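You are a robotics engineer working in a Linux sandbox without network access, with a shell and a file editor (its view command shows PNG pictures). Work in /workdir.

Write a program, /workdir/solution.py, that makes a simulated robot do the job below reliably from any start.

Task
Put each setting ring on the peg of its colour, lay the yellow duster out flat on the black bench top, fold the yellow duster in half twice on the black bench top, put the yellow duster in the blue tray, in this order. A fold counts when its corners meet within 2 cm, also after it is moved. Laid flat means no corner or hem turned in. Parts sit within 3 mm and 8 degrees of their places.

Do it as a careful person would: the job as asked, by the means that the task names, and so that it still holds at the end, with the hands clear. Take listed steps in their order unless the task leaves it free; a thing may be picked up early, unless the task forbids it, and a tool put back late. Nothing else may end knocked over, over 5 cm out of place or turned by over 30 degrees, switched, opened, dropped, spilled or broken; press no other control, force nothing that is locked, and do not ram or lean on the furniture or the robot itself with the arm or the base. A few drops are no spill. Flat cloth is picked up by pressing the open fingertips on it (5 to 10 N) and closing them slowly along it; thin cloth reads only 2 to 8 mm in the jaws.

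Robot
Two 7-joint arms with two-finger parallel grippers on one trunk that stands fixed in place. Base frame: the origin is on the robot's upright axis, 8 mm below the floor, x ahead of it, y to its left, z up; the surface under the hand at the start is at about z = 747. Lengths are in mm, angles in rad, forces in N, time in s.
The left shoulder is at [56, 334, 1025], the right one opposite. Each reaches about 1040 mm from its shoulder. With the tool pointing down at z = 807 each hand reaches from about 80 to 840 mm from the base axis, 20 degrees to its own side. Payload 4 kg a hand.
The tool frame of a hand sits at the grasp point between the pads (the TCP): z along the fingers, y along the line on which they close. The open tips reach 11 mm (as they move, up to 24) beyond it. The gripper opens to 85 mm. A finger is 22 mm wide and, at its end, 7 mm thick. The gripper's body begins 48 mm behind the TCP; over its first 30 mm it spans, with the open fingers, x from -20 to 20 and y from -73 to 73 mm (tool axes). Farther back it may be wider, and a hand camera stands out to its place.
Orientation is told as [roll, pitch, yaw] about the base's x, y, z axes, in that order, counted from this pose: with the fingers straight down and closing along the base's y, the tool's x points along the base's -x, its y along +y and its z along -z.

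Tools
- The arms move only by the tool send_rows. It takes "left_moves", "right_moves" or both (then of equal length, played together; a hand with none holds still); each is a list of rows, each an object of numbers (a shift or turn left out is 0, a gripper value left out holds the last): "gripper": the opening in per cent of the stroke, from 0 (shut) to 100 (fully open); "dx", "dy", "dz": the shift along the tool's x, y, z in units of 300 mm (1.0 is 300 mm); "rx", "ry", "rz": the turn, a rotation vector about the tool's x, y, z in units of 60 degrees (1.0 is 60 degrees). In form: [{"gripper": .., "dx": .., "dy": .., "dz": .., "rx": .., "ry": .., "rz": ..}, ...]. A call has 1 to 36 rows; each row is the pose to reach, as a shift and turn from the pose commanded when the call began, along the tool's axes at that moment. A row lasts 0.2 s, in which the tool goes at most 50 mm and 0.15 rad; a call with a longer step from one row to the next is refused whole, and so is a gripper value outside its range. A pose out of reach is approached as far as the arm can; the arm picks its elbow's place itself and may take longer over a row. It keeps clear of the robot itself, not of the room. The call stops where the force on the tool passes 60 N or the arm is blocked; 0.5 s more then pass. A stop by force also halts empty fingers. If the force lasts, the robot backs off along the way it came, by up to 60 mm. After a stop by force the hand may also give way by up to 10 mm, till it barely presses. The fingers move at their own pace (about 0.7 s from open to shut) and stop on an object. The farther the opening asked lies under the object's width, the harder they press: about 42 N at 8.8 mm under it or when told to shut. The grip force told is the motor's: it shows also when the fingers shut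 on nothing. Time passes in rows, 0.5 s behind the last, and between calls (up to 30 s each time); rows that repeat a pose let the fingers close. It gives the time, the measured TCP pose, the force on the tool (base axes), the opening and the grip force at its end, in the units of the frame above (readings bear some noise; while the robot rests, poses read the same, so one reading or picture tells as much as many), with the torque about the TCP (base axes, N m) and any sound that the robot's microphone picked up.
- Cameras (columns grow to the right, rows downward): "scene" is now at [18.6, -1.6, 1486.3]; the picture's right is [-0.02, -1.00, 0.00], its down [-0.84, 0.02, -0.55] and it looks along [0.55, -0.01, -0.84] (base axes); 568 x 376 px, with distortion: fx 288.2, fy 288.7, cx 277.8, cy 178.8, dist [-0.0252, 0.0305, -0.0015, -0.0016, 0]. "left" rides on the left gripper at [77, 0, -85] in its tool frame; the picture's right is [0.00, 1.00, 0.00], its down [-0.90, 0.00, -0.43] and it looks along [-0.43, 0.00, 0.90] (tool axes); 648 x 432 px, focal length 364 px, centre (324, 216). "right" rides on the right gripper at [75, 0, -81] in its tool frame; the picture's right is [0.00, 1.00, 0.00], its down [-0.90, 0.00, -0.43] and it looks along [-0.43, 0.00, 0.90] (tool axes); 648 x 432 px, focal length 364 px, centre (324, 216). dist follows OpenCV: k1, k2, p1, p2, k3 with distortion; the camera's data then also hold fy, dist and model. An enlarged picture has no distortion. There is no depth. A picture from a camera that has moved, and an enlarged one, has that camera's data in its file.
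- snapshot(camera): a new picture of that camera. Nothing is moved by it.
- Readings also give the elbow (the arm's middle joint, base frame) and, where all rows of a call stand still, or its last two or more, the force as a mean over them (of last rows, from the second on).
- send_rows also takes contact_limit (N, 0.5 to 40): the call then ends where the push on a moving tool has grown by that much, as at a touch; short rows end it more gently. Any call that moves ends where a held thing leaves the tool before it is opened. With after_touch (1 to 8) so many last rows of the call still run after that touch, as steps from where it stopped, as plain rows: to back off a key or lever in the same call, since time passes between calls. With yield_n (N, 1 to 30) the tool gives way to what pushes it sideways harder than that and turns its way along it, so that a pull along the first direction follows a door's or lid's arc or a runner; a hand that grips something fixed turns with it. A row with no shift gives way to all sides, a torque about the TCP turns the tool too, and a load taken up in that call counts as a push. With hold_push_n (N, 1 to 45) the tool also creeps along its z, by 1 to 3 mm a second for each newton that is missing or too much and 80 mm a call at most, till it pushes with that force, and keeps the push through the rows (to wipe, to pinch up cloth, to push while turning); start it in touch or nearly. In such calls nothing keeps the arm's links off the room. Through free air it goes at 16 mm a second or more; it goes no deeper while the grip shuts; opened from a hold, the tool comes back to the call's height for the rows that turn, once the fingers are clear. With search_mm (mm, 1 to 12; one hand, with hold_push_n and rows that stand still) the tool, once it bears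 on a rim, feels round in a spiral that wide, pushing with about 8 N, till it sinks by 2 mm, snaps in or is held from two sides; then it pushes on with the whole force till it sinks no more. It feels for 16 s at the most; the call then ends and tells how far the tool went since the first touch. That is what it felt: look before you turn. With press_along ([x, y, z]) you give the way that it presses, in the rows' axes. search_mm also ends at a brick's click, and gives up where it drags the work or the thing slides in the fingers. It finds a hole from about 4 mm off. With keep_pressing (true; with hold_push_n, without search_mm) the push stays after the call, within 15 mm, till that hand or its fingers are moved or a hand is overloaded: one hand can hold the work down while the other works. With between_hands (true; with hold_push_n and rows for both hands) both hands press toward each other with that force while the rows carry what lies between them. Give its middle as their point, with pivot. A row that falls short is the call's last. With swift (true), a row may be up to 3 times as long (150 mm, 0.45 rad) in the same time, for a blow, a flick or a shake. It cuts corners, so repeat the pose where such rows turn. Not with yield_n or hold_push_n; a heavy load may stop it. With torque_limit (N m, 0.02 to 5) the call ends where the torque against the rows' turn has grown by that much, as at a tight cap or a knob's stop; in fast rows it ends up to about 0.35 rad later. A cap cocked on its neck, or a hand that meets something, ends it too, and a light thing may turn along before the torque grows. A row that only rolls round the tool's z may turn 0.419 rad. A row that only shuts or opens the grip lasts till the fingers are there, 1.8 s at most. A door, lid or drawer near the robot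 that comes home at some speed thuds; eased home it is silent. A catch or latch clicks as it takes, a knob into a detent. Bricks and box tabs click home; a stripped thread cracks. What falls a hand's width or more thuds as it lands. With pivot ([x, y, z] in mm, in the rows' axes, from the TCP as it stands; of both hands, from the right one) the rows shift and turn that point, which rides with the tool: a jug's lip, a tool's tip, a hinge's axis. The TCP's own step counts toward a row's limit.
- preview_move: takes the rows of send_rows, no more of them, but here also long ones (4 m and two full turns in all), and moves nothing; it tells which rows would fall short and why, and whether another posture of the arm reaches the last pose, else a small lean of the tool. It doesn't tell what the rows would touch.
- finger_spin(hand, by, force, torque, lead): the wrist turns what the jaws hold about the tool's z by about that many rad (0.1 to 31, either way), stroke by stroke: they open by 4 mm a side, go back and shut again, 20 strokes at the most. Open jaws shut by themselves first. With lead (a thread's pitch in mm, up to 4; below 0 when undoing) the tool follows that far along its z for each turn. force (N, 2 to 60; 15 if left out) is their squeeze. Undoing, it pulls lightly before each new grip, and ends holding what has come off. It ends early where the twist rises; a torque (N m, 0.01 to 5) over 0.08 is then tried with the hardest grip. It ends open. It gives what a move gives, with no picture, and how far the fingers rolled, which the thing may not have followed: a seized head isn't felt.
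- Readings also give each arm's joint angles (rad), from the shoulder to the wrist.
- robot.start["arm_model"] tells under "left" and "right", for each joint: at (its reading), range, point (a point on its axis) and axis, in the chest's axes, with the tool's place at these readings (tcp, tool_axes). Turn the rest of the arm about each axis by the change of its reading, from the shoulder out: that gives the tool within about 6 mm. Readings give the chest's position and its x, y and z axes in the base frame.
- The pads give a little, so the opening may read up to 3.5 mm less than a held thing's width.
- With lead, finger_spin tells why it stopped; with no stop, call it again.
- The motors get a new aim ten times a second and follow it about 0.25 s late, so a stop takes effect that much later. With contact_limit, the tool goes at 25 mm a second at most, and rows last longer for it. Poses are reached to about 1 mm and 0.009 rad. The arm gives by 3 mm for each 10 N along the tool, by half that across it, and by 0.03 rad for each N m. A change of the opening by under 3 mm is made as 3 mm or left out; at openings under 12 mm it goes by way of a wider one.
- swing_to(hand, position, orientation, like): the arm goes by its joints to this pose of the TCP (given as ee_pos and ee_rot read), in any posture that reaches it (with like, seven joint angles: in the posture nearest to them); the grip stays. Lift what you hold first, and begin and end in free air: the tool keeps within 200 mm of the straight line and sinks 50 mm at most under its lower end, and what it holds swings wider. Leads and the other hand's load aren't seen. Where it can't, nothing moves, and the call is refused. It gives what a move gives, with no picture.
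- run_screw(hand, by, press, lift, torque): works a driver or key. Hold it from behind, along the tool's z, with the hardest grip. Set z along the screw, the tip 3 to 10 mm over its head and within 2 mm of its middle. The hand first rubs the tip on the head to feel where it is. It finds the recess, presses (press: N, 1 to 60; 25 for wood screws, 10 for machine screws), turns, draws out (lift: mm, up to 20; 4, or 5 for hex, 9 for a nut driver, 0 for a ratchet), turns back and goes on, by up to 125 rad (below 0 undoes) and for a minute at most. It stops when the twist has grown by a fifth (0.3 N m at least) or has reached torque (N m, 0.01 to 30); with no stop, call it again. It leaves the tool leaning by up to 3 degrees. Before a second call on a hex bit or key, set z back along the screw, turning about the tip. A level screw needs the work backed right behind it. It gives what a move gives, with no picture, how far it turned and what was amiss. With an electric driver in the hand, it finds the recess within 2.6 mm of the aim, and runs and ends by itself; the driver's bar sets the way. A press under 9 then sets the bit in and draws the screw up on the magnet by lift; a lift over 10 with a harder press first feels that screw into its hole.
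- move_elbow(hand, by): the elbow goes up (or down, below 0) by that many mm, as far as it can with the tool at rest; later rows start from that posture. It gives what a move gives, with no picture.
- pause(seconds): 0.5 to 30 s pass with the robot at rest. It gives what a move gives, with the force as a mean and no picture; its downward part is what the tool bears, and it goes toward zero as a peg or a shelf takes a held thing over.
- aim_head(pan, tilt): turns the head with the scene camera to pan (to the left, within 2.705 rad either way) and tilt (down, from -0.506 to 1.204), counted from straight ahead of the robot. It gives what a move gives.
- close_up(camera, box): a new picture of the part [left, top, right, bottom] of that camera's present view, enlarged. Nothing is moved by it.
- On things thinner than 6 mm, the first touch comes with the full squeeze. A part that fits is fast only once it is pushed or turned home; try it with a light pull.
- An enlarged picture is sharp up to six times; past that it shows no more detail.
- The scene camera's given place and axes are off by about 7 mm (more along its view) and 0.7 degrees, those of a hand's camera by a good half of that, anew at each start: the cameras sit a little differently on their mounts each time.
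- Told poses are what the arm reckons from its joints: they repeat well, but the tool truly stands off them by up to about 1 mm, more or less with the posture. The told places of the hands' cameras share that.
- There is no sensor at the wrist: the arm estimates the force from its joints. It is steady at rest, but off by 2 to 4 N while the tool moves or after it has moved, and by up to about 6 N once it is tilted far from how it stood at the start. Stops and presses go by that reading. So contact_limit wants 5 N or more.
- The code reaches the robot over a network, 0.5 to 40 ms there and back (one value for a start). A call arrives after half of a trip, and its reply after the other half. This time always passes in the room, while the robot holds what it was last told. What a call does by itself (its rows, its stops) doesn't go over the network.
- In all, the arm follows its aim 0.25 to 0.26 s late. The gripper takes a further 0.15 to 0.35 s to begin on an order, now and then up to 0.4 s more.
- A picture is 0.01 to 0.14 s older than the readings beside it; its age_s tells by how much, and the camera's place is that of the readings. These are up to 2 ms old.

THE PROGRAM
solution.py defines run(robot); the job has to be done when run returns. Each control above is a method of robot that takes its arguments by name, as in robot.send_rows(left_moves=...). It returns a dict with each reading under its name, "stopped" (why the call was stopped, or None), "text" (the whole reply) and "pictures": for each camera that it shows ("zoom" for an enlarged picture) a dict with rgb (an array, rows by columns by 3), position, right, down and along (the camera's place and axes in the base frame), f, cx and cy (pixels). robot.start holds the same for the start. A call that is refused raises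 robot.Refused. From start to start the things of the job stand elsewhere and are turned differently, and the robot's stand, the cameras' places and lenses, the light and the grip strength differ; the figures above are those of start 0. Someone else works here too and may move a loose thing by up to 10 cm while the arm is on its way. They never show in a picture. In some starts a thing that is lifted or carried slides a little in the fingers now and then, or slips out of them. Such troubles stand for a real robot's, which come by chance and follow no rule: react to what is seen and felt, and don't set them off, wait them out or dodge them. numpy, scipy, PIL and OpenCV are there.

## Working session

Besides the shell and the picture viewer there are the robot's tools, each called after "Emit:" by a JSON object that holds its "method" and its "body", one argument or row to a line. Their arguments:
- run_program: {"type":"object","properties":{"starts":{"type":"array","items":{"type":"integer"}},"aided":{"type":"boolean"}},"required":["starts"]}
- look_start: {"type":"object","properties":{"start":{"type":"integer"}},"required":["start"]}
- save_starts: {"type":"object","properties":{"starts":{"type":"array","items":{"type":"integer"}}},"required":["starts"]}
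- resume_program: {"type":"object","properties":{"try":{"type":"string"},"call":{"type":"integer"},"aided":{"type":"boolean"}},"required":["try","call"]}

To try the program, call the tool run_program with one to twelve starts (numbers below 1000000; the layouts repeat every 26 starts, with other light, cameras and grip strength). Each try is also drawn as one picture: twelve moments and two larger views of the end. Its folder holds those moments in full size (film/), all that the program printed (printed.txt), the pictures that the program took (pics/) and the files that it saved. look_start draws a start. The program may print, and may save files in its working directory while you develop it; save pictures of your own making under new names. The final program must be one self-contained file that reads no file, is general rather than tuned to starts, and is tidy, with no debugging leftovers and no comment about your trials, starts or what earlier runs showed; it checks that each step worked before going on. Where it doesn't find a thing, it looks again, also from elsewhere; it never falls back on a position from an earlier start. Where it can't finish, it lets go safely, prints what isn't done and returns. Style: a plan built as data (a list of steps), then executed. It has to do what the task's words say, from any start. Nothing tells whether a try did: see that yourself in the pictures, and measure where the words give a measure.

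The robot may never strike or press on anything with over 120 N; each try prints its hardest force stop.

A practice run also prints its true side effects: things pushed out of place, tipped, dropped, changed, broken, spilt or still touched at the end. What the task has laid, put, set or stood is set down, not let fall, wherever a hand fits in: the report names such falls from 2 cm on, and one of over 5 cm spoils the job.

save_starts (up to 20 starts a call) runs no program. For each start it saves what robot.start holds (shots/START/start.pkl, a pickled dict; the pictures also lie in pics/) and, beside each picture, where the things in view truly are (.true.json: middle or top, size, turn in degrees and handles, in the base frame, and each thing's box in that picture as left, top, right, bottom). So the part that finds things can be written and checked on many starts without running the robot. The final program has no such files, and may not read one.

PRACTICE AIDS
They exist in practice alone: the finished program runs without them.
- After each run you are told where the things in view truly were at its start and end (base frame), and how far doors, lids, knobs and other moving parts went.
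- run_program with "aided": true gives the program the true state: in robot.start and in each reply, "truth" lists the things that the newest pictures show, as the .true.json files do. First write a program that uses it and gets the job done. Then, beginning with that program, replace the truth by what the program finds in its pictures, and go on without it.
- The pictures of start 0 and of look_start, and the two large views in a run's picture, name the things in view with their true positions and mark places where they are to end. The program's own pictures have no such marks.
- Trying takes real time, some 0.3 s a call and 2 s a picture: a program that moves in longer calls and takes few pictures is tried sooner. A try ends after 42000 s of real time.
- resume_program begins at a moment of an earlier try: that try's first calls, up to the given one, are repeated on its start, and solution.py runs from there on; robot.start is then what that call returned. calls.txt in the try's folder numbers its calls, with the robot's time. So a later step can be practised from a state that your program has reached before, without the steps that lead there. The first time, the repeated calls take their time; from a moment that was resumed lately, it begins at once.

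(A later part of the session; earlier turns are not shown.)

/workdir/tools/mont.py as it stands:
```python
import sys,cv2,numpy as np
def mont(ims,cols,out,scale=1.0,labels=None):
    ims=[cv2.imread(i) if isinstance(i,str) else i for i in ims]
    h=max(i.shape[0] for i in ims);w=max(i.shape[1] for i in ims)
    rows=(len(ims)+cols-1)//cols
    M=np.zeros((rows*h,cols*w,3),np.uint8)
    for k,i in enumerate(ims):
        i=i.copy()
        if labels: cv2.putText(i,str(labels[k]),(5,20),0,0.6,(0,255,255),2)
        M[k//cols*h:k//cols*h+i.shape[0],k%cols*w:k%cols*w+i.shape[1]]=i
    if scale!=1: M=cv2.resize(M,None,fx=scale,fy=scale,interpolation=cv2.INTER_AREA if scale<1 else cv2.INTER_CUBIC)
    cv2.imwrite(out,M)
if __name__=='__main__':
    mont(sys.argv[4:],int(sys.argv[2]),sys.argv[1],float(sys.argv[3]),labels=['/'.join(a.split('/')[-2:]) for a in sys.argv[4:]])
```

```bash
cd /workdir; export PYTHONPATH=$PYTHONPATH:tools; cat tools/full.sh tools/res.sh tools/pe.sh tools/ed.py tools/flat.py tools/folds.py tools/lay.py tools/shp.py; python3 tools/lay.py 123; python3 tools/aim2.py 123; python3 tools/f1.py 123
```

```text
#!/bin/bash
/workdir/tools/exp.sh <<'X'
def run(robot):
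    r=Dev(robot,False); b=Bench(r); execute(b,STEPS)
    if r.T: print(spread(r))
X
#!/bin/bash
# res.sh RUN statefile-number  < experiment body (gets r, b)
cd /workdir; { echo "STATE='$(cat runs/$1/state$2.txt)'"; echo "def run(robot):"; echo "    r=Dev(robot,False); b=bench=load_state(r,STATE); arms=b.arms"; sed 's/^/    /'; } | tools/exp.sh
#!/bin/bash
# pe.sh RUN STATE INNER V
{ echo "INNER=$3; V=$4"; cat /workdir/tmp/pinch_exp.py; } | /workdir/tools/res.sh $1 $2
def sub(p,a,b):
    p='/workdir/src/'+p; s=open(p).read(); assert a in s,(p,a); open(p,'w').write(s.replace(a,b))
def cut(p,a,b,new):
    p='/workdir/src/'+p; s=open(p).read(); i=s.index(a); j=s.index(b,i) if b else len(s); open(p,'w').write(s[:i]+new+s[j:])
# flat.py cols scale RUN[:from[:to]]...: only the free looks (hands at rest) of the lay-flat steps, labelled with what followed
import sys,re,cv2,numpy as np,os
from mont import mont
ims=[];lb=[]; s=float(sys.argv[2])
for a in sys.argv[3:]:
    p=a.split(':'); lo=int(p[1]) if len(p)>1 else 0; hi=int(p[2]) if len(p)>2 else 9999
    L=open(f'/workdir/runs/{p[0]}/log.txt').read().split('\n'); step='lay'
    for i,l in enumerate(L):
        if ' STEP ' in l: step=l.split('STEP ')[1]
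        m=re.match(r'>> (\d+) close_up',l)
        if m and step.startswith('lay') and 'snapshot' in L[i-1] and lo<=int(m[1])<=hi:
            f=f'/workdir/runs/{p[0]}/v{int(m[1]):03d}.png'
            if os.path.exists(f): ims.append(cv2.resize(cv2.imread(f)[:,60:-60],None,fx=s,fy=s,interpolation=cv2.INTER_AREA)); lb.append(f"{p[0].split('start')[1]}:{m[1]}")
mont(ims,int(sys.argv[1]),'/workdir/tmp/a.png',1,lb)
# per-stage corner report + montage of the looks after each fold
import sys,re,glob,cv2,numpy as np
from mont import mont
ims=[];lb=[]
for run in sys.argv[1:]:
    step=None; rows=[]
    for l in open(f'/workdir/runs/{run}/log.txt'):
        if ' STEP ' in l: step=l.split('STEP ')[1].strip(); rows.append([step,None,None,''])
        if ' pinch ' in l and rows: rows[-1][3]=l.split('pinch')[1].strip()
        m=re.match(r'#(\d+) TRUE (\S+) (\[.*?\]) (.*)',l)
        if m and rows: rows[-1][1:3]=int(m[1]),np.array(eval(m[4]))
    out=run
    for step,n,C,w in rows:
        if n is None or not step.startswith(('lay','pat','fold','put the d')): continue
        d=[int(round(np.linalg.norm((C[i]-C[j])[:2]))) for i,j in ((0,1),(1,2),(2,3),(3,0),(0,2),(1,3))]
        tag={'lay':'L','put':'T','pat':'L'}.get(step[:3],'F2' if 'again' in step else 'F1')
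        out+=f" | {tag}#{n} {'' if tag=='L' else 'w'+w.replace(' ','')} {[x for x in d if x<200] if tag!='L' else d[:4]} z{(C[:,2]-C[:,2].min()).tolist()}".replace(', ',',')
        ims.append(cv2.resize(cv2.imread(f'/workdir/runs/{run}/v{n:03d}.png')[:,70:-70],None,fx=0.62,fy=0.62,interpolation=cv2.INTER_AREA)); lb.append(f"{run.split('start')[1]}:{n}")
    print(out)
mont(ims,4 if len(ims)<=8 else 6 if len(ims)%4 else 8 if len(ims)>20 else 4,'/workdir/tmp/a.png',1,lb)
# offsets of layers 1..3 from the bottom layer: (toward spine, toward first crease), before F2 (mirrored), after F2, in the tray
import re,glob,sys,numpy as np
unit=lambda v:v/np.linalg.norm(v); left=lambda v:np.array([-v[1],v[0]]); tw=lambda a:np.array([np.cos(a),np.sin(a)])
fmt=lambda D:' '.join('%3d,%3d'%tuple(np.round(d)) for d in D)
R=[];RT=[]
for run in sorted(sum([glob.glob(f'/workdir/runs/{p}_*') for p in sys.argv[1:]],[])):
    import pickle; S={s['n']:s for s in pickle.load(open(run+'/shapes.pkl','rb'))}; order=None
    for part in open(run+'/log.txt').read().split(' STEP '):
        T=re.findall(r'#(\d+) TRUE \S+ \[.*?\] (.*)',part); w=re.findall(r'pinch (.*)',part); rw=re.findall(r'runway \[.*?\] (\S+)',part)
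        CC=[np.array(S[int(t[0])]['truth']['own_corners'],float) for t in T]
        if part.startswith('fold the duster in half\n') and rw and len(CC)>1:
            f=re.findall(r'frame \[.*?\] \[(.*?)\]',part)[-1]; a=unit(np.array(f.split(),float)); C=CC[-2][:,:2]; bottom=(C-C.mean(0))@a>0
        if part.startswith('fold the duster in half again') and rw and len(CC)>1:
            f=re.findall(r'frame \[.*?\] \[(.*?)\]',part)[-1]; a=unit(np.array(f.split(),float)); C=CC[-2][:,:2]; far=(C-C.mean(0))@a>0
            order=[np.flatnonzero((far==x)&(bottom==y))[0] for x,y in((0,0),(0,1),(1,1),(1,0))]
            P=C[order]@np.array([a,-left(a)]).T; pre=[(P[1]-P[0]),(P[2]-P[3])*[-1,1]]
            a=tw(np.radians(float(rw[0]))); D=CC[-1][order,:2]@np.array([a,-left(a)]).T; D=D[:3]-D[3]; sp=np.linalg.norm(CC[-1][:,None]-CC[-1],axis=2).max()
            print(f"\n{run[15:17]}/{run.split('start')[1]:>3} n{len(w)} {w[-1]:11} pre {fmt(pre)} | F2 {fmt(D)} ={sp:3.0f}",end='')
            if sp<24: R.append(D)
        if part.startswith('put the duster') and w and len(CC)>1 and order:
            o=S[int(T[-1][0])]['outline']; import cv2; bx=cv2.boxPoints(cv2.minAreaRect(np.float32(o))); d=bx.mean(0)-CC[-1][:,:2].mean(0); a=unit(d+left(d))
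            E=CC[-1][order,:2]@np.array([a,-left(a)]).T; E=E[:3]-E[3]; s2=np.linalg.norm(CC[-1][:,None]-CC[-1],axis=2).max()
            print(f" | {w[-1]:6} T {fmt(E)} ={s2:3.0f}",end='')
            if sp<24 and run[14:17]>'066': RT.append(E-D)
print('\nmean',fmt(np.mean(R,0)),'sd',fmt(np.std(R,0)),'| transfer adds',fmt(np.mean(RT,0)),'sd',fmt(np.std(RT,0)))
import pickle,glob,re,numpy as np,cv2
from data import lib
G=lib(); G['DBG']=lambda *a:None; G['SHOW']=lambda *a:None; globals().update({k:v for k,v in G.items() if not k.startswith('__')})
def shape_of(s):
    v=View.__new__(View); v.told_place=s['place']; v.told_axes=s['axes']; v.mount=np.eye(3); v.error=np.zeros(6); v.lens=s['lens']; v.rgb=np.float32(s['rgb'])
    o=s['outline']; p=Plan(v,(o.min(0)+o.max(0))/2,np.ptp(o,axis=0).max()/2+70,s['z']); return Shape(p,p.inside(o))
def stages(pats,name):
    for run in sorted(sum([glob.glob(f'/workdir/runs/{p}_*') for p in pats],[])):
        try: S={s['n']:s for s in pickle.load(open(run+'/shapes.pkl','rb'))}
        except FileNotFoundError: continue
        bottom=None
        for part in open(run+'/log.txt').read().split(' STEP '):
            T=[S[int(t)] for t in re.findall(r'#(\d+) TRUE',part)]; f=re.findall(r'frame \[.*?\] \[(.*?)\]',part)
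            if part.startswith('fold the duster in half\n') and f and len(T)>1:
                C=np.array(T[-2]['truth']['own_corners'])[:,:2]; bottom=(C-C.mean(0))@np.array(f[-1].split(),float)>0
            if part.startswith(name) and T: yield run[14:17]+'/'+run.split('start')[1],part,T,bottom

23/104 n1 [4.8, 3.6]  pre  -6,  5   0,  1 | F2  -9,  8 -21, 20  -1,  6 = 30
23/104 n1 [4.5, 3.6]  pre   3,  5  -2,  4 | F2  -5, -1  -5,  6 -16, 18 = 29
23/106 n1 [6.4, 4.8]  pre  -7,  3  14, 17 | F2  -5, 19 -29, 41   3, 12 = 51
23/106 n1 [4.0, 4.0]  pre   3,  2  -4,  1 | F2  -2, -1  -3,  3  -3,  4 = 11 | [3.5]  T   2,  4  -2,  7  -4,  4 = 13
23/107 n1 [5.2, 3.6]  pre -11,  2   1,  1 | F2   0,  4  -9,  5  -3,  2 = 11 | [3.6]  T  -1,  9  -9,  8  -2,  2 = 13
23/108 n1 [6.5, 5.2]  pre   3,  7  -4, -1 | F2  -1, -1  -4,  8  -2,  0 = 11 | [4.0]  T   0,  4  -4, 10  -2,  1 = 14
23/109 n1 [5.1, 5.1]  pre  -8,  4  -1,  3 | F2  -2,  5  -8,  8  -2,  3 = 12 | [4.5]  T  13,  9  -3, 10  -2,  3 = 17
23/112 n1 [3.6, 4.0]  pre   2,  4  -6, -1 | F2   1,-11  -1, -7 -17, 13 = 30
23/113 n1 [5.5, 3.5]  pre -12, 11  -2,-21 | F2  13,-28  -4,-13  -1,-15 = 31 | [3.5]  T  18,-14   0, -3   1, -9 = 23
23/119 n1 [5.2, 4.0]  pre  -6,  0   6,  3 | F2  -4,  7  -8,  7   1,  8 = 11 | [4.3]  T  10, 10  -5, 11   0,  6 = 16
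23/119 n1 [4.8, 4.8]  pre  39, 24 -13, 11 | F2  -3,-10  -1,  4 -28, 30 = 50
23/119 n1 [4.3, 4.3]  pre   2,  2  -4,  7 | F2 -13,  3 -11, 11 -13,  6 = 16
mean  -4,  3  -7,  7  -4,  4 sd   4,  3   3,  2   4,  3 | transfer adds   7,  5   2,  3   0,  0 sd   7,  1   2,  1   1,  1
23/119 bites 0 [4.8, 4.8]  P [-181. -142.  183.  170.] aim in -20.3 out   5.7 frame-true -18.1 len 363.52 drift -0.7 | F2  -3,-10  -1,  4 -28, 30 = 50
23/112 bites 0 [3.6, 4.0]  P [-177. -175.  182.  176.] aim in  -3.5 out   0.5 frame-true -2.1 len 358.96 drift -0.3 | F2   1,-11  -1, -7 -17, 13 = 30
23/119 bites 0 [4.3, 4.3]  P [-179. -177.  181.  176.] aim in  -2.0 out   1.0 frame-true -1.1 len 361.47 drift  0.1 | F2 -13,  3 -11, 11 -13,  6 = 16
23/104 bites 0 [4.5, 3.6]  P [-177. -174.  177.  175.] aim in  -1.5 out   1.0 frame-true -0.2 len 359.25 drift  0.6 | F2  -5, -1  -5,  6 -16, 18 = 29
23/108 bites 0 [6.5, 5.2]  P [-178. -175.  177.  173.] aim in  -1.2 out   2.3 frame-true  0.4 len 359.97 drift  0.7 | F2  -1, -1  -4,  8  -2,  0 = 11
23/106 bites 0 [4.0, 4.0]  P [-177. -175.  176.  172.] aim in  -0.5 out   2.8 frame-true  0.7 len 359.34 drift -0.0 | F2  -2, -1  -3,  3  -3,  4 = 11
23/109 bites 0 [5.1, 5.1]  P [-171. -178.  177.  176.] aim in   0.5 out  -2.9 frame-true  2.3 len 362.05 drift  1.3 | F2  -2,  5  -8,  8  -2,  3 = 12
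23/107 bites 0 [5.2, 3.6]  P [-168. -179.  178.  179.] aim in   0.9 out  -5.1 frame-true  3.0 len 361.59 drift  1.3 | F2   0,  4  -9,  5  -3,  2 = 11
23/119 bites 0 [5.2, 4.0]  P [-172. -178.  176.  182.] aim in   1.0 out  -5.0 frame-true  2.4 len 364.73 drift  1.5 | F2  -4,  7  -8,  7   1,  8 = 11
23/113 bites 0 [5.5, 3.5]  P [-166. -178.  175.  172.] aim in   1.9 out  -3.0 frame-true  2.2 len 357.08 drift  0.4 | F2  13,-28  -4,-13  -1,-15 = 31
23/104 bites 0 [4.8, 3.6]  P [-174. -180.  174.  174.] aim in   3.2 out   0.2 frame-true  4.5 len 360.38 drift  0.9 | F2  -9,  8 -21, 20  -1,  6 = 30
23/106 bites 0 [6.4, 4.8]  P [-175. -182.  163.  177.] aim in   9.7 out  -1.0 frame-true 10.5 len 362.88 drift  1.8 | F2  -5, 19 -29, 41   3, 12 = 51
123/104 #359 take  -86 at [410.  88.] laid  -90 at [424. -17.] aims [-6.3 -5.1] w[2.5, 2.5]  off  -5,  6  -1,  0
123/104 #587 take  -87 at [412.  86.] laid  -90 at [424. -18.] aims [-4.  -6.5] w[2.5, 2.5]  off  -5, -3  -4, -2
123/106 #320 take  -86 at [444.  61.] laid  -84 at [463. -18.] aims [-5.1 -2.7] w[2.4, 2.4]  off  -3,  7 -17, 14
123/106 #521 take  -85 at [442.  61.] laid  -84 at [463. -17.] aims [-2.5 -5.9] w[2.9, 2.9]  off  -2, -3  -1, -4
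123/107 #180 take  -92 at [413.  59.] laid  -90 at [448.  -8.] aims [-7.8 -5.8] w[2.3, 2.3]  off  -2, 11  -1,  1
123/108 #309 take  -85 at [468.  60.] laid  -79 at [494.   4.] aims [-3.8 -6.3] w[2.4, 1.9]  off  -7, -3   1, -4
123/109 #231 take  -88 at [445. -40.] laid  -84 at [455. -28.] aims [-4.  -5.4] w[2.4, 2.1]  off  -4,  7  -3, -1
123/110 #464 take  -94 at [400. -35.] laid  -90 at [432. -98.] aims [-8.9 -5.1] w[2.5, 2.5]  off   2, 28 -19, -4
123/112 #441 take  -96 at [ 395. -155.] laid  -90 at [ 448. -208.] aims [-5.4 -8.2] w[2.4, 2.4]  off  -4, -2   1, -6
123/113 #217 take  -88 at [443.  71.] laid  -90 at [416. -18.] aims [-3.6 -7.2] w[2.3, 2.3]  off -11, 12  21, -2
123/119 #201 take   -3 at [482. 349.] laid  -90 at [ 504. -188.] aims [-5.7 -6.1] w[2.9, 2.4]  off   0,  6  -3,  6
123/119 #467 take   -4 at [483. 354.] laid  -84 at [ 519. -197.] aims [-3.  -5.4] w[2.4, 1.9]  off -24,-39 -11,-13
123/119 #633 take   -4 at [482. 349.] laid  -90 at [ 504. -188.] aims [-3.4 -5.3] w[2.4, 2.4]  off  -2, -2  -7, -4
```

```bash
cd /workdir; cat src/10_head.py src/20_arms.py
```

```text
import contextlib
import itertools
from collections import Counter, namedtuple
from functools import partial

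import cv2
import numpy as np
from scipy import ndimage
from scipy.optimize import least_squares
from scipy.spatial.transform import Rotation

HANDS = ("left", "right")
SHOULDER = {"left": np.array([60.0, 330.0]), "right": np.array([60.0, -330.0])}
SHOULDER_HEIGHT, UPPER_ARM, FOREARM, HAND_LENGTH = 1025.0, 421.0, 314.0, 310.0
ELBOW_ROOM = 510.0
REACH_ACROSS = 310.0
FINGERS_DOWN = np.diag([-1.0, 1.0, -1.0])
UP = np.array([0.0, 0.0, 1.0])
STROKE = 85.0
TIP = 24.5
HEAD_AIM = (0.0, 0.95)

# the hand and its camera as balls: x, y, z in the tool's axes and the radius
HAND_BALLS = np.array([[0, 50, -60, 24], [0, -50, -60, 24], [0, 0, -105, 51], [0, 0, -160, 51],
                       [0, 0, -220, 52], [80, 35, -100, 28], [80, -35, -100, 28]], float)
ARM_RADII = (54, 58, 64, 70, 76, 76, 76, 80, 95)

COLOURS = ("white", "blue", "green", "red")
USUAL_BENCH_HEIGHT = 745.0
RING_HEIGHT = 14.0
BLOCK_HEIGHT = 18.0
STAND_HEIGHT = 38.0
TRAY_HEIGHT = 25.0

LARGEST_SIDE = 360.0
CORNERS_MEET = 20.0
PRESS = 7.5
EMPTY = 1.2
ONE_RIDGE = 3.0
WORK_PLACE = np.array([450.0, 60.0])

# hue, half the width of its range (degrees) and least saturation
HUES = {"red": (358, 16, 0.35), "green": (135, 40, 0.25), "blue": (218, 28, 0.3),
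        "yellow": (52, 14, 0.33), "warm": (40, 28, 0.2)}


class Setback(Exception):
    """A step did not come off; it may be tried again."""


class Spoilt(Setback):
    """What an earlier step brought about no longer holds."""


def unit(v):
    v = np.asarray(v, float)
    return v / max(np.linalg.norm(v), 1e-9)


def heading(v):
    return float(np.arctan2(v[1], v[0]))


def toward(angle):
    return np.array([np.cos(angle), np.sin(angle)])


def left_of(v):
    return np.array([-v[1], v[0]])


def wrap(angle):
    return (angle + np.pi) % (2 * np.pi) - np.pi


def dist(a, b):
    return float(np.linalg.norm(np.asarray(a, float) - np.asarray(b, float)))


def grid_of(xs, ys):
    return np.array(list(itertools.product(xs, ys)), float)


def hull_of(points):
    return cv2.convexHull(np.asarray(points, np.float32))[:, 0].astype(float)


def box_round(points):
    """The corners of the smallest rectangle round the points, anticlockwise."""
    corners = cv2.boxPoints(cv2.minAreaRect(np.asarray(points, np.float32))).astype(float)
    return corners[np.argsort([heading(c) for c in corners - corners.mean(axis=0)])]


def length_and_width(box):
    """The sides of a rectangle as vectors, the longer first."""
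    return sorted((box[1] - box[0], box[2] - box[1]), key=np.linalg.norm, reverse=True)


def gap(outlines, points):
    """The least distance from the points to the outlines; below 0 if one lies within."""
    return min((-cv2.pointPolygonTest(np.float32(outline), (float(x), float(y)), True)
                for outline in outlines for x, y in np.reshape(points, (-1, 2))), default=1e3)


def circle(xy, radius):
    return xy + radius * toward(np.linspace(0, 2 * np.pi, 16, endpoint=False)).T



# ---------------------------------------------------------------------------------------------
# Moving the arms
# ---------------------------------------------------------------------------------------------

def pose(xy, z, yaw, lean=(0.0, 0.0)):
    """A tool pose as six numbers. The yaw is not wrapped, so that it tells the wrist's winding;
    lean is the way (base x, y) in which the hand's body tips from the vertical, in rad."""
    return np.array([xy[0], xy[1], z, yaw, lean[0], lean[1]], float)


def axes_of(p):
    tip_over = Rotation.from_rotvec([-p[5], p[4], 0.0])
    return (tip_over * Rotation.from_euler("z", p[3])).as_matrix() @ FINGERS_DOWN


def fingers_of(p):
    """The way in which the fingers point."""
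    lean = np.hypot(p[4], p[5])
    return -np.array([*(p[4:] * np.sinc(lean / np.pi)), np.cos(lean)])


def tip_of(p):
    return p[:3] + TIP * fingers_of(p)


def tip_pose(xy, z, yaw, lean=(0.0, 0.0)):
    """The pose that has the shut fingertips at xy, z."""
    p = pose(xy, z, yaw, lean)
    p[:3] -= TIP * fingers_of(p)
    return p


def shifted(p, dxy=(0.0, 0.0), dz=0.0):
    return p + np.array([dxy[0], dxy[1], dz, 0.0, 0.0, 0.0])


def nearer_hand(xy):
    return min(HANDS, key=lambda hand: dist(SHOULDER[hand], xy))


def easy_yaw(hand, xy):
    """The yaw at which the wrist is in the middle of its range."""
    return np.pi + heading(np.asarray(xy)[:2] - SHOULDER[hand])


def wound(hand, xy, yaw):
    """The same yaw, counted so that it lies in the wrist's range."""
    middle = easy_yaw(hand, xy)
    return middle + wrap(yaw - middle)


def posture(hand, p):
    """Where the shoulder, the raised elbow and the wrist are at this pose."""
    shoulder = np.array([*SHOULDER[hand], SHOULDER_HEIGHT])
    wrist = p[:3] - HAND_LENGTH * fingers_of(p)
    reach, line = dist(wrist, shoulder), unit(wrist - shoulder)
    along = np.clip((FOREARM ** 2 + reach ** 2 - UPPER_ARM ** 2) / (2 * FOREARM * reach), -1, 1)
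    forearm = along * line - np.sqrt(1 - along ** 2) * unit(UP - line[2] * line)
    return shoulder, wrist - FOREARM * forearm, wrist


def ease(hand, p):
    """Roughly by how many mm the arm stays within its limits at this pose."""
    shoulder, elbow, wrist = posture(hand, p)
    reach = dist(wrist, shoulder)
    bend = np.arccos(np.clip(unit(wrist - elbow) @ unit(p[:3] - wrist), -1, 1))
    twist = abs(p[3] - easy_yaw(hand, wrist))
    return min(reach - 230, 728 - reach, 300 * (1.98 - bend), 150 * (2.95 - twist),
               ELBOW_ROOM - abs(elbow[1]), REACH_ACROSS + p[1] * np.sign(shoulder[1]))


def hand_balls(p):
    return p[:3] + HAND_BALLS[:, :3] @ axes_of(p).T


def apart(poses):
    """Roughly how many mm of room two arms leave each other at these poses."""
    if len(poses) < 2:
        return np.inf

    def balls(hand):
        p = poses[hand]
        shoulder, elbow, wrist = posture(hand, p)
        on_arm = [*np.linspace(wrist, elbow, 5), *np.linspace(elbow, shoulder, 5)[1:]]
        return np.array([*hand_balls(p), *on_arm]), np.r_[HAND_BALLS[:, 3], ARM_RADII]

    (left, sizes), (right, _) = balls("left"), balls("right")
    return (np.linalg.norm(left[:, None] - right, axis=2) - sizes[:, None] - sizes).min()


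def comfort(margin):
    """A score for a margin in mm: 0 where it is ample, falling steeply as it runs out."""
    return np.minimum(margin - 30, 0) + 5 * np.minimum(margin - 10, 0)


def within_reach(hand, xy, z, yaw, lean):
    """A pose with the fingertips at xy, z, turned and leant as little otherwise than asked as the
    arm needs. Returns its score and the pose."""
    easy, choices = easy_yaw(hand, xy), []
    turned = np.clip(yaw, easy - 2.7, easy + 2.7)
    for extra in (0, 0.15, -0.15, 0.3, -0.3, 0.45, 0.6, 0.75, 0.9, 1.05):
        p = tip_pose(xy, z, turned, lean + extra * unit(SHOULDER[hand] - xy))
        score = comfort(ease(hand, p))
        choices.append((score - 40 * abs(extra) - 60 * abs(turned - yaw), p))
        if score == 0:
            break
    return max(choices, key=lambda choice: choice[0])


class Arms:
    """Moves the hands through poses given in the base frame."""

    def __init__(self, robot):
        self.robot = robot
        self.state = robot.start
        self.wall = np.array([0.0, -600.0]), np.array([0.0, 1.0])

    def wall_room(self, p):
        """How far a hand at this pose stays from the wall beside the bench."""
        point, inward = self.wall
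        return ((hand_balls(p)[:, :2] - point) @ inward - HAND_BALLS[:, 3]).min()

    def call(self, control, **arguments):
        try:
            self.state = getattr(self.robot, control)(**arguments)
        except self.robot.Refused as refusal:
            raise Setback(f"{control} was refused: {refusal}")
        return self.state

    def position(self, hand):
        return np.array(self.state[hand + "_ee_pos"], float)

    def axes(self, hand):
        return Rotation.from_euler("xyz", self.state[hand + "_ee_rot"]).as_matrix() @ FINGERS_DOWN

    def width(self, hand):
        return self.state[hand + "_width"]

    def holds(self, hand):
        return self.width(hand) >= EMPTY and (self.width(hand) < 12 or self.state[hand + "_finger_force"] > 8)

    def force(self, hand):
        return np.array(self.state.get(hand + "_mean force", self.state[hand + "_contact_force"]))

    def pose(self, hand):
        place, axes = self.position(hand), self.axes(hand)
        back = -axes[:, 2]
        lean = unit(back[:2]) * np.arccos(np.clip(back[2], -1, 1))
        upright = Rotation.from_rotvec([lean[1], -lean[0], 0.0]).as_matrix() @ axes
        roll = self.state[hand + "_joint angles"][6]
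        rough = easy_yaw(hand, place) + (roll if hand == "right" else -roll)
        return pose(place, place[2], rough + wrap(heading(-upright[:, 0]) - rough), lean)

    def row(self, hand, target, opening):
        axes = self.axes(hand)
        shift = axes.T @ (target[:3] - self.position(hand)) / 300
        turn = Rotation.from_matrix(axes.T @ axes_of(target)).as_rotvec() / (np.pi / 3)
        row = dict(zip(("dx", "dy", "dz", "rx", "ry", "rz"), map(float, [*shift, *turn])))
        if opening is not None:
            row["gripper"] = float(np.clip(100 * opening / STROKE, 0, 100))
        return row

    def raise_elbow(self, hand, sides=(-1, 1)):
        """Raises an elbow that has swung down to one of these sides (1 is the left)."""
        swing = self.state[hand + "_elbow"][1] - posture(hand, self.pose(hand))[1][1]
        if abs(swing) > 45 and np.sign(swing) in sides:
            with contextlib.suppress(Setback):
                self.call("move_elbow", hand=hand, by=250)

    def follow(self, ways, step=42.0, turn=0.14, opening=None, slack=18, **options):
        """Takes each hand in `ways` along its list of poses, in step with the other.
        Returns why the motion was stopped, or None."""
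        hands = list(ways)
        for hand in hands:
            if max(abs(p[1] - self.position(hand)[1]) for p in ways[hand]) > 60:
                self.raise_elbow(hand, [np.sign(SHOULDER[hand][1])])
        knots = np.array([[self.pose(h), *ways[h]] for h in hands]).transpose(1, 0, 2)
        if any(self.wall_room(p) < min(self.wall_room(here) - 3, 0) for knot in knots for p, here in zip(knot, knots[0])):
            raise Setback("the hand would come too near to the wall")
        track = []
        for a, b in zip(knots, knots[1:]):
            rows = max(np.linalg.norm((b - a)[:, :3], axis=1).max() / step,
                       np.linalg.norm((b - a)[:, 3:], axis=1).max() / turn, 1)
            track.extend(np.linspace(a, b, int(np.ceil(rows)) + 1)[1:])
        for first in range(0, len(track), 36):
            part = track[first:first + 36]
            moves = {h + "_moves": [self.row(h, p[i], opening) for p in part]
                     for i, h in enumerate(hands)}
            stopped = self.call("send_rows", **moves, **options)["stopped"]
            if stopped and "contact_limit" in options:
                return stopped
            if stopped:
                raise Setback(stopped)
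            for i, h in enumerate(hands):
                miss = self.pose(h) - part[-1][i]
                if max(np.linalg.norm(miss[:3]), 180 * np.linalg.norm(miss[3:])) > slack:
                    raise Setback(f"the {h} hand fell short of its pose")
            if first + 36 < len(track):
                rest = {h: [p[i] for p in track[first + 36:]] for i, h in enumerate(hands)}
                return self.follow(rest, step * 1.01, turn * 1.01, opening, slack, **options)
        return None

    def move(self, hand, *poses, **options):
        return self.follow({hand: poses}, **options)

    def settle(self, targets, within=0.4):
        """Corrects the small errors that a move leaves."""
        for _ in range(3):
            off = {h: [p] for h, p in targets.items() if dist(self.position(h), p[:3]) > within}
            if not off:
                return
            self.follow(off)

    def rise(self, hands, by, **options):
        return self.follow({h: [shifted(self.pose(h), dz=by)] for h in hands}, **options)

    def grip(self, hands, *openings, **options):
        rows = [{"gripper": float(np.clip(100 * w / STROKE, 0, 100))} for w in openings]
        return self.call("send_rows", **{h + "_moves": rows for h in hands}, **options)
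```

```bash
cd /workdir; export PYTHONPATH=$PYTHONPATH:tools; python3 tools/flat.py 10 0.38 123_start110 123_start117; python3 -c "
import cv2; print(cv2.imread('tmp/a.png').shape)"
```

```text
(1001, 1700, 3)
```

View /workdir/tmp/a.png

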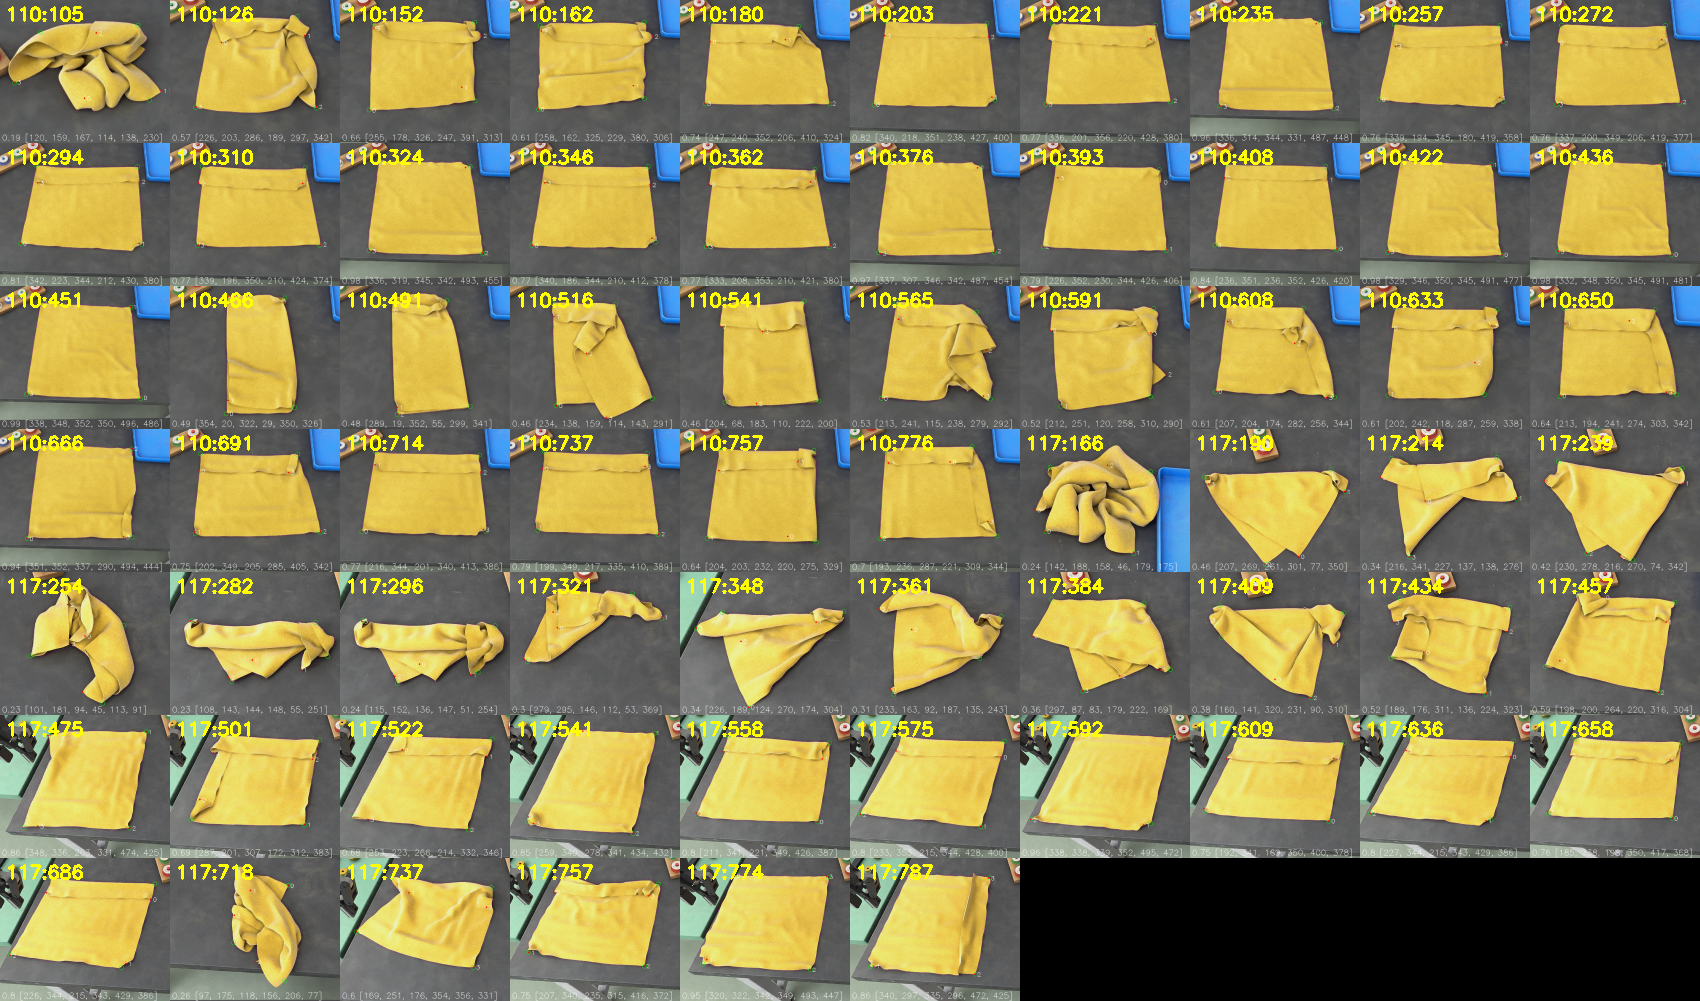

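```bash
cd /workdir; export PYTHONPATH=$PYTHONPATH:tools; ls runs | cut -c1-3 | uniq -c | awk '$1>=5{printf "%s:%s ",$2,$1}'; echo; python3 tools/lay.py 073 074 078 089 | cut -c1-150; for r in runs/{073,074,078,089,123}_*; do echo -n "${r:5} $(grep -c '^>> [0-9]' $r/log.txt) | "; done
```

```text
027:8 040:6 041:8 050:8 065:8 073:8 074:10 078:10 089:10 123:10 

73/ 29 n1 [3.9, 3.6]  pre -11,  6   4,  3 | F2  -4,  5  -9,  7  -6, 10 = 12 | [3.6]  T   1,  7  -7,  6  -4,  9 = 10
73/ 33 n1 [4.4, 3.7]  pre  -1,  4  -2,  4 | F2  -4,  3  -5,  6  -5,  5 = 11 | [3.2]  T  -1,  7  -4,  6  -4,  4 = 11
73/ 35 n1 [3.9, 3.9]  pre -14,  6  20, 54 | F2   9, -1  -7,  4  -2,  7 = 17 | [5.9]  T  18, 11  -2, 13  -1,  6 = 22
73/ 36 n1 [4.0, 3.5]  pre   0,  8  -1,  3 | F2  -2, -5  -3,  3  -3,  3 =  9 | [3.5]  T  -1,  0  -5,  4  -4,  1 =  8
73/ 38 n1 [3.6, 3.6]  pre -14,  5   6,  1 | F2   2,  7 -26, 31  -1,  6 = 41
73/ 38 n1 [3.6, 3.6]  pre   2,  1  -4, 19 | F2  -1, -1  -5,  7 -19, 18 = 31
73/ 38 n1 [3.6, 3.6]  pre   5,  3  -5, 17 | F2  -7,  2  -8, 13  -8, 13 = 16 | [4.0]  T  -6,  5  -7, 12  -7, 11 = 15
73/ 39 n2 [4.0, 3.2]  pre  -3,  5   0,  8 | F2   4, -3  -2,  3  -3, 12 = 19 | [3.6]  T   2, -1  -2,  1  -4, 11 = 15
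73/ 40 n1 [4.3, 3.7]  pre -14,  5   3, 17 | F2  13, -5  -2,  0   0,  9 = 19 | [8.4]  T  16,  3   0,  2   2,  7 = 17
74/ 27 n3 [4.0, 3.6]  pre  -4,  8   1,  1 | F2   8,-14  -8,  2   9, -9 = 23
74/ 52 n1 [4.1, 4.1]  pre  -3,  5  -3,  3 | F2   2, -1  -2,  3  -2, -1 =  6 | [3.7]  T   6,  1  -2,  3  -2, -1 =  9
74/ 53 n1 [4.4, 3.3]  pre   5,  7  -2,  3 | F2  -8, -2  -7, 18  -5,  2 = 20 | [4.4]  T   1,  2  -7, 20  -4,  4 = 22
74/ 54 n1 [3.6, 3.6]  pre   3,  5  -2,  8 | F2 -15, 12 -13, 17 -11,  6 = 22 | [3.2]  T -16, 15 -16, 17 -13,  5 = 24
74/ 56 n1 [3.6, 3.6]  pre  -8, 13   2,  4 | F2  -5,  1 -11,  7   0,  4 = 13 | [2.8]  T   3,  6 -11,  9   1,  4 = 15
74/ 57 n1 [4.0, 4.5]  pre  -7,  7   0,  5 | F2   7, -6  -5,  4  -3,  7 = 20 | [3.5]  T   6, -1  -6,  2  -2,  4 = 13
74/ 58 n1 [4.3, 3.6]  pre  -8, -1  51,  0 | F2  -1, 28 -15, 32   4,  6 = 36
74/ 60 n1 [3.5, 3.1]  pre  -6,  6   1,  4 | F2  -3,  3  -4,  4  -1,  6 =  8 | [4.3]  T  14,  7  -1,  8   0,  6 = 17
74/ 60 n3 [3.9, 6.6]  pre   6,  0 -18,  7 | F2 -12, -2 -18,  4 -20, 11 = 23 | [4.3]  T -14, 12 -20, 15 -22, 13 = 25
74/ 63 n1 [3.9, 3.2]  pre  -2,  7  -3,  2 | F2  -2,  0  -5,  7  -4, -1 = 10 | [3.7]  T   0,  5  -6,  9  -4,  0 = 11
74/ 67 n1 [4.0, 3.6]  pre -14, 17  18, 19 | F2   2,  8 -18, 28   9, 22 = 35
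78/ 55 n1 [4.1, 3.7]  pre -12, 15   0,  1 | F2  -1,  0  -1,  3  -1,  3 = 12 | [3.7]  T   2,  4  -2,  4   0,  3 = 13
78/ 59 n1 [3.9, 3.9]  pre   1,  2  -5,  4 | F2  -2,  1  -3,  4  -4,  1 =  8 | [3.1]  T   1,  7  -2,  6  -3,  2 = 11
78/ 61 n1 [4.0, 4.4]  pre -14, 10   8,  4 | F2   4, -2  -3,  3  -2, 10 = 14 | [4.0]  T  16,  3   0,  5   0,  9 = 17
78/ 62 n1 [3.6, 3.6]  pre   0,  7  -1,  1 | F2  -1, -4  -4,  2  -3,  1 =  7 | [3.1]  T   2,  3  -5,  5  -3,  1 =  8
78/ 64 n1 [4.1, 3.7]  pre -12, 16   3,  5 | F2   0,  2  -5,  4  -1,  8 =  8 | [3.7]  T   1,  6  -5,  5  -1,  6 =  9
78/ 65 n3 [4.1, 4.3]  pre  -7,  7  17, 15 | F2   1, 25 -10,  7  11, 19 = 26 | [3.6]  T   0, 18 -10,  8  11, 19 = 24
78/ 66 n1 [4.5, 3.1]  pre -12, 15   5,  3 | F2  -4, 10 -34, 39  -2,  6 = 51
78/ 66 n1 [3.8, 3.8]  pre   3,  6 -18, -2 | F2  -3, -5 -16, 17 -18, 14 = 26
78/ 84 n1 [3.5, 3.1]  pre   4,  4  -6,  4 | F2  -7,  1  -5,  5  -3,  1 = 13 | [3.1]  T  -3,  6  -4,  7  -3,  1 = 11
89/105 n1 [4.7, 4.7]  pre  -6,  0   3,  3 | F2  -3,  5  -6,  2   0,  3 =  7 | [4.7]  T  10,  7  -5,  3   2,  3 = 16
89/ 78 n1 [5.2, 3.6]  pre -10, 10   2,  2 | F2   2, 10  -8, 18   0,  3 = 20 | [4.8]  T   3, 14 -11, 17   0,  3 = 21
89/ 80 n1 [4.4, 4.0]  pre  -5,  3  15, 13 | F2  -4,  4 -19, 16   9,  9 = 29
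89/ 82 n1 [4.8, 4.8]  pre   4,  5  -6,  1 | F2 -11, -1 -10,  6  -9,  4 = 15 | [4.8]  T -12,  5  -9,  7 -11,  1 = 17
89/ 83 n1 [5.1, 4.3]  pre  -4,  2  -1,  2 | F2  -3, -2  -8, -1  -2,  4 =  9 | [3.9]  T  11,  5  -2,  3  -1,  3 = 14
89/ 86 n1 [3.5, 3.5]  pre   2,  4  -4,  2 | F2  -5, -2 -16, 19  -9,  5 = 25
89/ 86 n1 [4.1, 4.3]  pre   2,  1  -6,  0 | F2  -2,  0 -17, 14 -16, 12 = 22
89/ 89 n1 [5.3, 3.6]  pre  -9,  2   3,  2 | F2   3, -3  -4,  0   0,  3 =  8 | [3.6]  T   8,  3  -2,  2   2,  4 =  9
89/ 91 n1 [5.1, 4.1]  pre  -3,  5   5, 35 | F2   0, -2  -4,  2  -2, 13 = 16 | [4.9]  T   7,  8  -3, 11  -2, 15 = 16
89/ 92 n1 [3.9, 5.7]  pre  -9,  3   1,  5 | F2   3, -1  -6,  1  -1,  2 = 10 | [9.3]  T   4,  2  -7,  2  -1,  2 = 11
89/ 93 n1 [4.5, 3.9]  pre -14, 14   6,  5 | F2  -3,  7 -15, 17 -11, 15 = 23 | [3.9]  T   2, 12 -14, 16 -10, 15 = 21
89/ 93 n1 [3.6, 3.9]  pre   5, -4  -8, 11 | F2  -5, -3  -7,  1 -27, 33 = 43
mean  -1,  0  -7,  6  -4,  5 sd   6,  5   4,  5   5,  5 | transfer adds   4,  5   1,  2   0,  0 sd   5,  3   2,  3   1,  1
073_start27 156 | 073_start29 219 | 073_start33 282 | 073_start35 262 | 073_start36 216 | 073_start38 530 | 073_start39 237 | 073_start40 245 | 074_start27 290 | 074_start52 228 | 074_start53 294 | 074_start54 212 | 074_start56 250 | 074_start57 199 | 074_start58 366 | 074_start60 683 | 074_start63 318 | 074_start67 1962 | 078_start55 229 | 078_start59 486 | 078_start61 285 | 078_start62 249 | 078_start64 215 | 078_start65 453 | 078_start66 600 | 078_start67 600 | 078_start79 202 | 078_start84 284 | 089_start105 600 | 089_start78 235 | 089_start80 600 | 089_start82 566 | 089_start83 228 | 089_start86 600 | 089_start89 226 | 089_start91 255 | 089_start92 247 | 089_start93 600 | 123_start104 800 | 123_start106 568 | 123_start107 356 | 123_start108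 356 | 123_start109 279 | 123_start110 800 | 123_start112 800 | 123_start113 264 | 123_start117 800 | 123_start119 717 | 
```

```bash
cd /workdir; diff tmp/src_089/75_flat.py src/75_flat.py; diff tmp/src_089/78_fold.py src/78_fold.py;  diff tmp/src_089/70_cloth.py src/70_cloth.py; nproc; free -g | head -2
```

```text
9c9
< FAR_PATS = 0.0, [(54, 14), (40, 36), (40, 14), (26, 14), (11, 12)]
---
> FAR_PATS = 0.0, [(82, 14), (68, 36), (68, 14), (54, 14), (40, 14), (26, 14), (11, 12)]
17a18,21
> def is_heap(shape):
>     return shape.side < 0.7 * LARGEST_SIDE
> 
> 
133c137
<     if shape.side < 0.7 * LARGEST_SIDE:
---
>     if is_heap(shape):
154c158
<         back = 14 if ready else 40 if openings else 33
---
>         back = 14 if ready else 65 if openings or not is_heap(shape) else 33
7c7
< Pinch = namedtuple("Pinch", "inset span behind")
---
> Pinch = namedtuple("Pinch", "inset span behind layers")
9,10c9,10
< FIRST_FOLD = Pinch(inset=50, span=38, behind=4.5)
< SECOND_FOLD = Pinch(inset=31, span=63, behind=-0.5)
---
> FIRST_FOLD = Pinch(inset=50, span=38, behind=4.5, layers=1)
> SECOND_FOLD = Pinch(inset=31, span=68, behind=-1.0, layers=2)
24c24
<             return take_up(bench, grips, heading(ahead), pinch.span)
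---
>             return take_up(bench, grips, heading(ahead), pinch.span, pinch.layers)
73c73
<     return take_up(bench, choose_grips(bench, [spot], [[hand]], (0.0, 0.3, -0.3)), way, 56)
---
>     return take_up(bench, choose_grips(bench, [spot], [[hand]], (0.0, 0.3, -0.3)), way, 56, 4)
109c109
<         if not shape.is_rectangle(side, side, 38) or shape.corner_gap(bench.crease + 0.75 * np.pi) > CORNERS_MEET - 2:
---
>         if not shape.is_rectangle(side, side, 38) or shape.corner_gap(bench.crease + 0.75 * np.pi) > CORNERS_MEET + 4:
340c340
< def take_up(bench, grips, way, span):
---
> def take_up(bench, grips, way, span, layers=1):
344c344,345
<     bite_again(bench.arms, grips)
---
>     if layers == 1:
>         bite_again(bench.arms, grips)
2
               total        used        free      shared  buff/cache   available
Mem:               3           0           2           0           1           3
```

```bash
cd /workdir; export PYTHONPATH=$PYTHONPATH:tools; python3 tools/folds.py 123_start104 123_start106 123_start112 123_start113 | cut -c1-420; cat tmp/pinch_exp.py; tail -3 runs/123_start104/log.txt | cut -c1-200; grep -n "STEP" runs/123_start104/log.txt runs/123_start112/log.txt runs/123_start113/log.txt runs/123_start106/log.txt | grep -E "lay|fold|tray" | cut -d: -f1,3 | cut -c14- | tr '\n' ';'
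```

```text
123_start104 | L#346  [354,352,349,344] z[10,1,0,0] | F1#359 w[2.5,2.5] [1,8] z[11,0,5,4] | F2#372 w[4.8,3.6] [6,24,17,12,29,8] z[0,3,6,5] | L#574  [350,347,348,352] z[2,0,0,0] | F1#587 w[2.5,2.5] [4,6] z[6,0,1,4] | F2#600 w[4.5,3.6] [5,24,16,7,22,8] z[18,5,0,12] | L#648  [155,160,197,192] z[5,0,2,8] | L#792  [350,347,345,346] z[0,0,0,0]
123_start106 | L#119  [338,249,353,199] z[2,4,0,0] | L#237  [229,353,231,341] z[3,0,0,2] | L#306  [349,352,350,352] z[0,7,3,0] | F1#320 w[2.4,2.4] [22,8] z[6,0,6,5] | F2#333 w[6.4,4.8] [43,13,19,33,50,11] z[7,11,0,7] | L#335  [43,13,19,33] z[7,11,0,7] | L#508  [345,349,343,352] z[9,0,3,10] | F1#521 w[2.9,2.9] [4,4] z[0,7,9,14] | F2#534 w[4.0,4.0] [1,4,2,5,5,4] z[3,10,11,0] | T#564 w[3.5] [4,5,4,6,6,7] z[3,11,10,0]
123_start112 | L#427  [350,354,352,351] z[7,3,0,3] | F1#441 w[2.4,2.4] [4,6] z[0,0,1,2] | F2#455 w[3.6,4.0] [25,4,11,21,30,7] z[1,1,1,0] | L#457  [25,4,11,21] z[1,1,1,0] | L#498  [227,210,188,111] z[15,0,8,18] | L#535  [179,220,219,130] z[0,52,59,52] | L#545  [187,208,216,117] z[0,61,67,60] | L#554  [166,210,220,100] z[0,63,71,63] | L#785  [353,260,356,211] z[6,0,4,1] | L#791  [353,257,355,211] z[6,0,5,3]
123_start113 | L#135  [314,268,354,233] z[3,24,0,0] | L#203  [350,350,351,351] z[0,0,0,3] | F1#217 w[2.3,2.3] [16,21] z[4,8,0,5] | F2#230 w[5.5,3.5] [22,3,15,30,19,14] z[5,11,0,0] | T#260 w[3.5] [21,6,9,22,17,3] z[6,13,2,0]
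k=variant(); o=dict(span=63,rspan=63,rise=None,lean=0,off=0,inset=31,turn=0,press=PRESS); o.update(V[k]); globals().update(o)
shape=find_duster(b); C0=A(r.T['yellow duster']['own_corners'])
middle, ahead, _, width = shape.frame(0); L=left_of(ahead)
far=(C0[:,:2]-middle)@ahead>0; inner=np.isin(range(4),INNER)
order=[np.flatnonzero((far==x)&(inner==y))[0] for x,y in((0,0),(0,1),(1,1),(1,0))]
true_mid=C0[order[1:3],:2].mean(0)
middle = middle + ((true_mid-middle)@ahead+off) * ahead
xy=middle + (width/2-inset)*L
grips = choose_grips(b, [(middle + (width/2-31)*L, heading(L)),(middle - (width/2-31)*L, heading(L))])
grips['left']=tip_pose(xy,b.z+11*np.sin(lean),wound('left',xy,heading(L if lean else -L)+turn),lean*L)
spans={'left':span,'right':rspan}
def moved():
    b.eyes.whole('scene'); return ((r.C-C0[:,:2])@ahead)[order].round()
def rows(g,shares,**k): arms.call('send_rows',**{h+'_moves':[{'gripper':100*s*spans[h]/85} for s in shares] for h in g},**k)
def pinch(g):
    arms.follow({h: [shifted(p, dz=30), shifted(p, dz=2)] for h, p in g.items()}, step=5, contact_limit=9)
    ex={'press_along':(arms.axes('left').T@-UP).tolist()} if lean and 'left' in g else {}
    rows(g,[1,1,1],hold_push_n=press,**ex); aim=(tip_of(arms.pose('left'))[:2]-true_mid)@ahead
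    rows(g,[*np.linspace(1,0.25,int(max(spans[h] for h in g)/10)),0,0,0],hold_push_n=press,**ex); return aim
b.go({h: shifted(p, dz=60) for h, p in grips.items()}); rows(grips,[1])
for hand in grips: arms.raise_elbow(hand)
if rise is None: aim=pinch(grips)
else:
    pinch({'right':grips['right']})
    if rise: arms.rise(['right'],rise,step=15)
    aim=pinch({'left':grips['left']})
m=moved(); w=[arms.width(h) for h in HANDS]
SHOW(b.eyes.close('scene',middle,b.z+20,130))
arms.rise(HANDS,175,step=30); arms.call('pause',seconds=0.5)
SHOW(b.eyes.close('left',tip_of(arms.pose('left'))[:2]+[0,15],tip_of(arms.pose('left'))[2],55))
C=A(r.T['yellow duster']['own_corners'])[order]
ln=np.linalg.norm(C-tip_of(arms.pose('left')),axis=1); y=(C[:,:2]-middle)@L
print('RES',V[k],'aim',round(aim,1),'moved',m,w,[arms.width(h) for h in HANDS],'len',ln.round(),'y',y.round())
>> 798 send_ 1 3s t1731.2 | l [496.9, 266.8, 770.4] y93 F[-0.2, 0.4, -0.7] w0.0 e335 j1.1 | r [515.2, -63.8, 769.9] y-87 F[0.2, 1.3, -0.5] w0.0 e-179 j1.1
>> 799 send_ 6 4s t1733.1 | l [512.2, 245.4, 775.7] y93 F[-1.2, -0.1, 0.4] w0.0 e324 j1.1 | r [528.4, -40.6, 776.1] y-87 F[0.9, 0.9, -1.9] w0.0 e-171 j1.1
>> 800 move_ 0 1s t1734.0 | l [512.1, 245.4, 775.5] y93 F[-1.2, -0.1, 0.4] w0.0 e324 j1.1 left hand out of reach, approached as far as the arm can: row 1
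t104/log.txt:#29 STEP find the tray;t104/log.txt:#165 STEP lay the duster out flat;t104/log.txt:#346 STEP fold the duster in half;t104/log.txt:#359 STEP fold the duster in half again;t104/log.txt:#372 STEP lay the duster out flat;t104/log.txt:#574 STEP fold the duster in half;t104/log.txt:#587 STEP fold the duster in half again;t104/log.txt:#600 STEP lay the duster out flat;t104/log.txt:#656 STEP lay the duster out flat;t112/log.txt:#29 STEP find the tray;t112/log.txt:#273 STEP lay the duster out flat;t112/log.txt:#427 STEP fold the duster in half;t112/log.txt:#441 STEP fold the duster in half again;t112/log.txt:#455 STEP lay the duster out flat;t112/log.txt:#473 STEP lay the duster out flat;t112/log.txt:#511 STEP lay the duster out flat;t112/log.txt:#543 STEP lay the duster out flat;t112/log.txt:#552 STEP lay the duster out flat;t112/log.txt:#563 STEP lay the duster out flat;t112/log.txt:#789 STEP lay the duster out flat;t112/log.txt:#799 STEP lay the duster out flat;t113/log.txt:#28 STEP find the tray;t113/log.txt:#114 STEP lay the duster out flat;t113/log.txt:#143 STEP lay the duster out flat;t113/log.txt:#203 STEP fold the duster in half;t113/log.txt:#217 STEP fold the duster in half again;t113/log.txt:#230 STEP put the duster in the tray;t106/log.txt:#29 STEP find the tray;t106/log.txt:#98 STEP lay the duster out flat;t106/log.txt:#127 STEP lay the duster out flat;t106/log.txt:#244 STEP lay the duster out flat;t106/log.txt:#306 STEP fold the duster in half;t106/log.txt:#320 STEP fold the duster in half again;t106/log.txt:#333 STEP lay the duster out flat;t106/log.txt:#347 STEP lay the duster out flat;t106/log.txt:#508 STEP fold the duster in half;t106/log.txt:#521 STEP fold the duster in half again;t106/log.txt:#534 STEP put the duster in the tray;
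```

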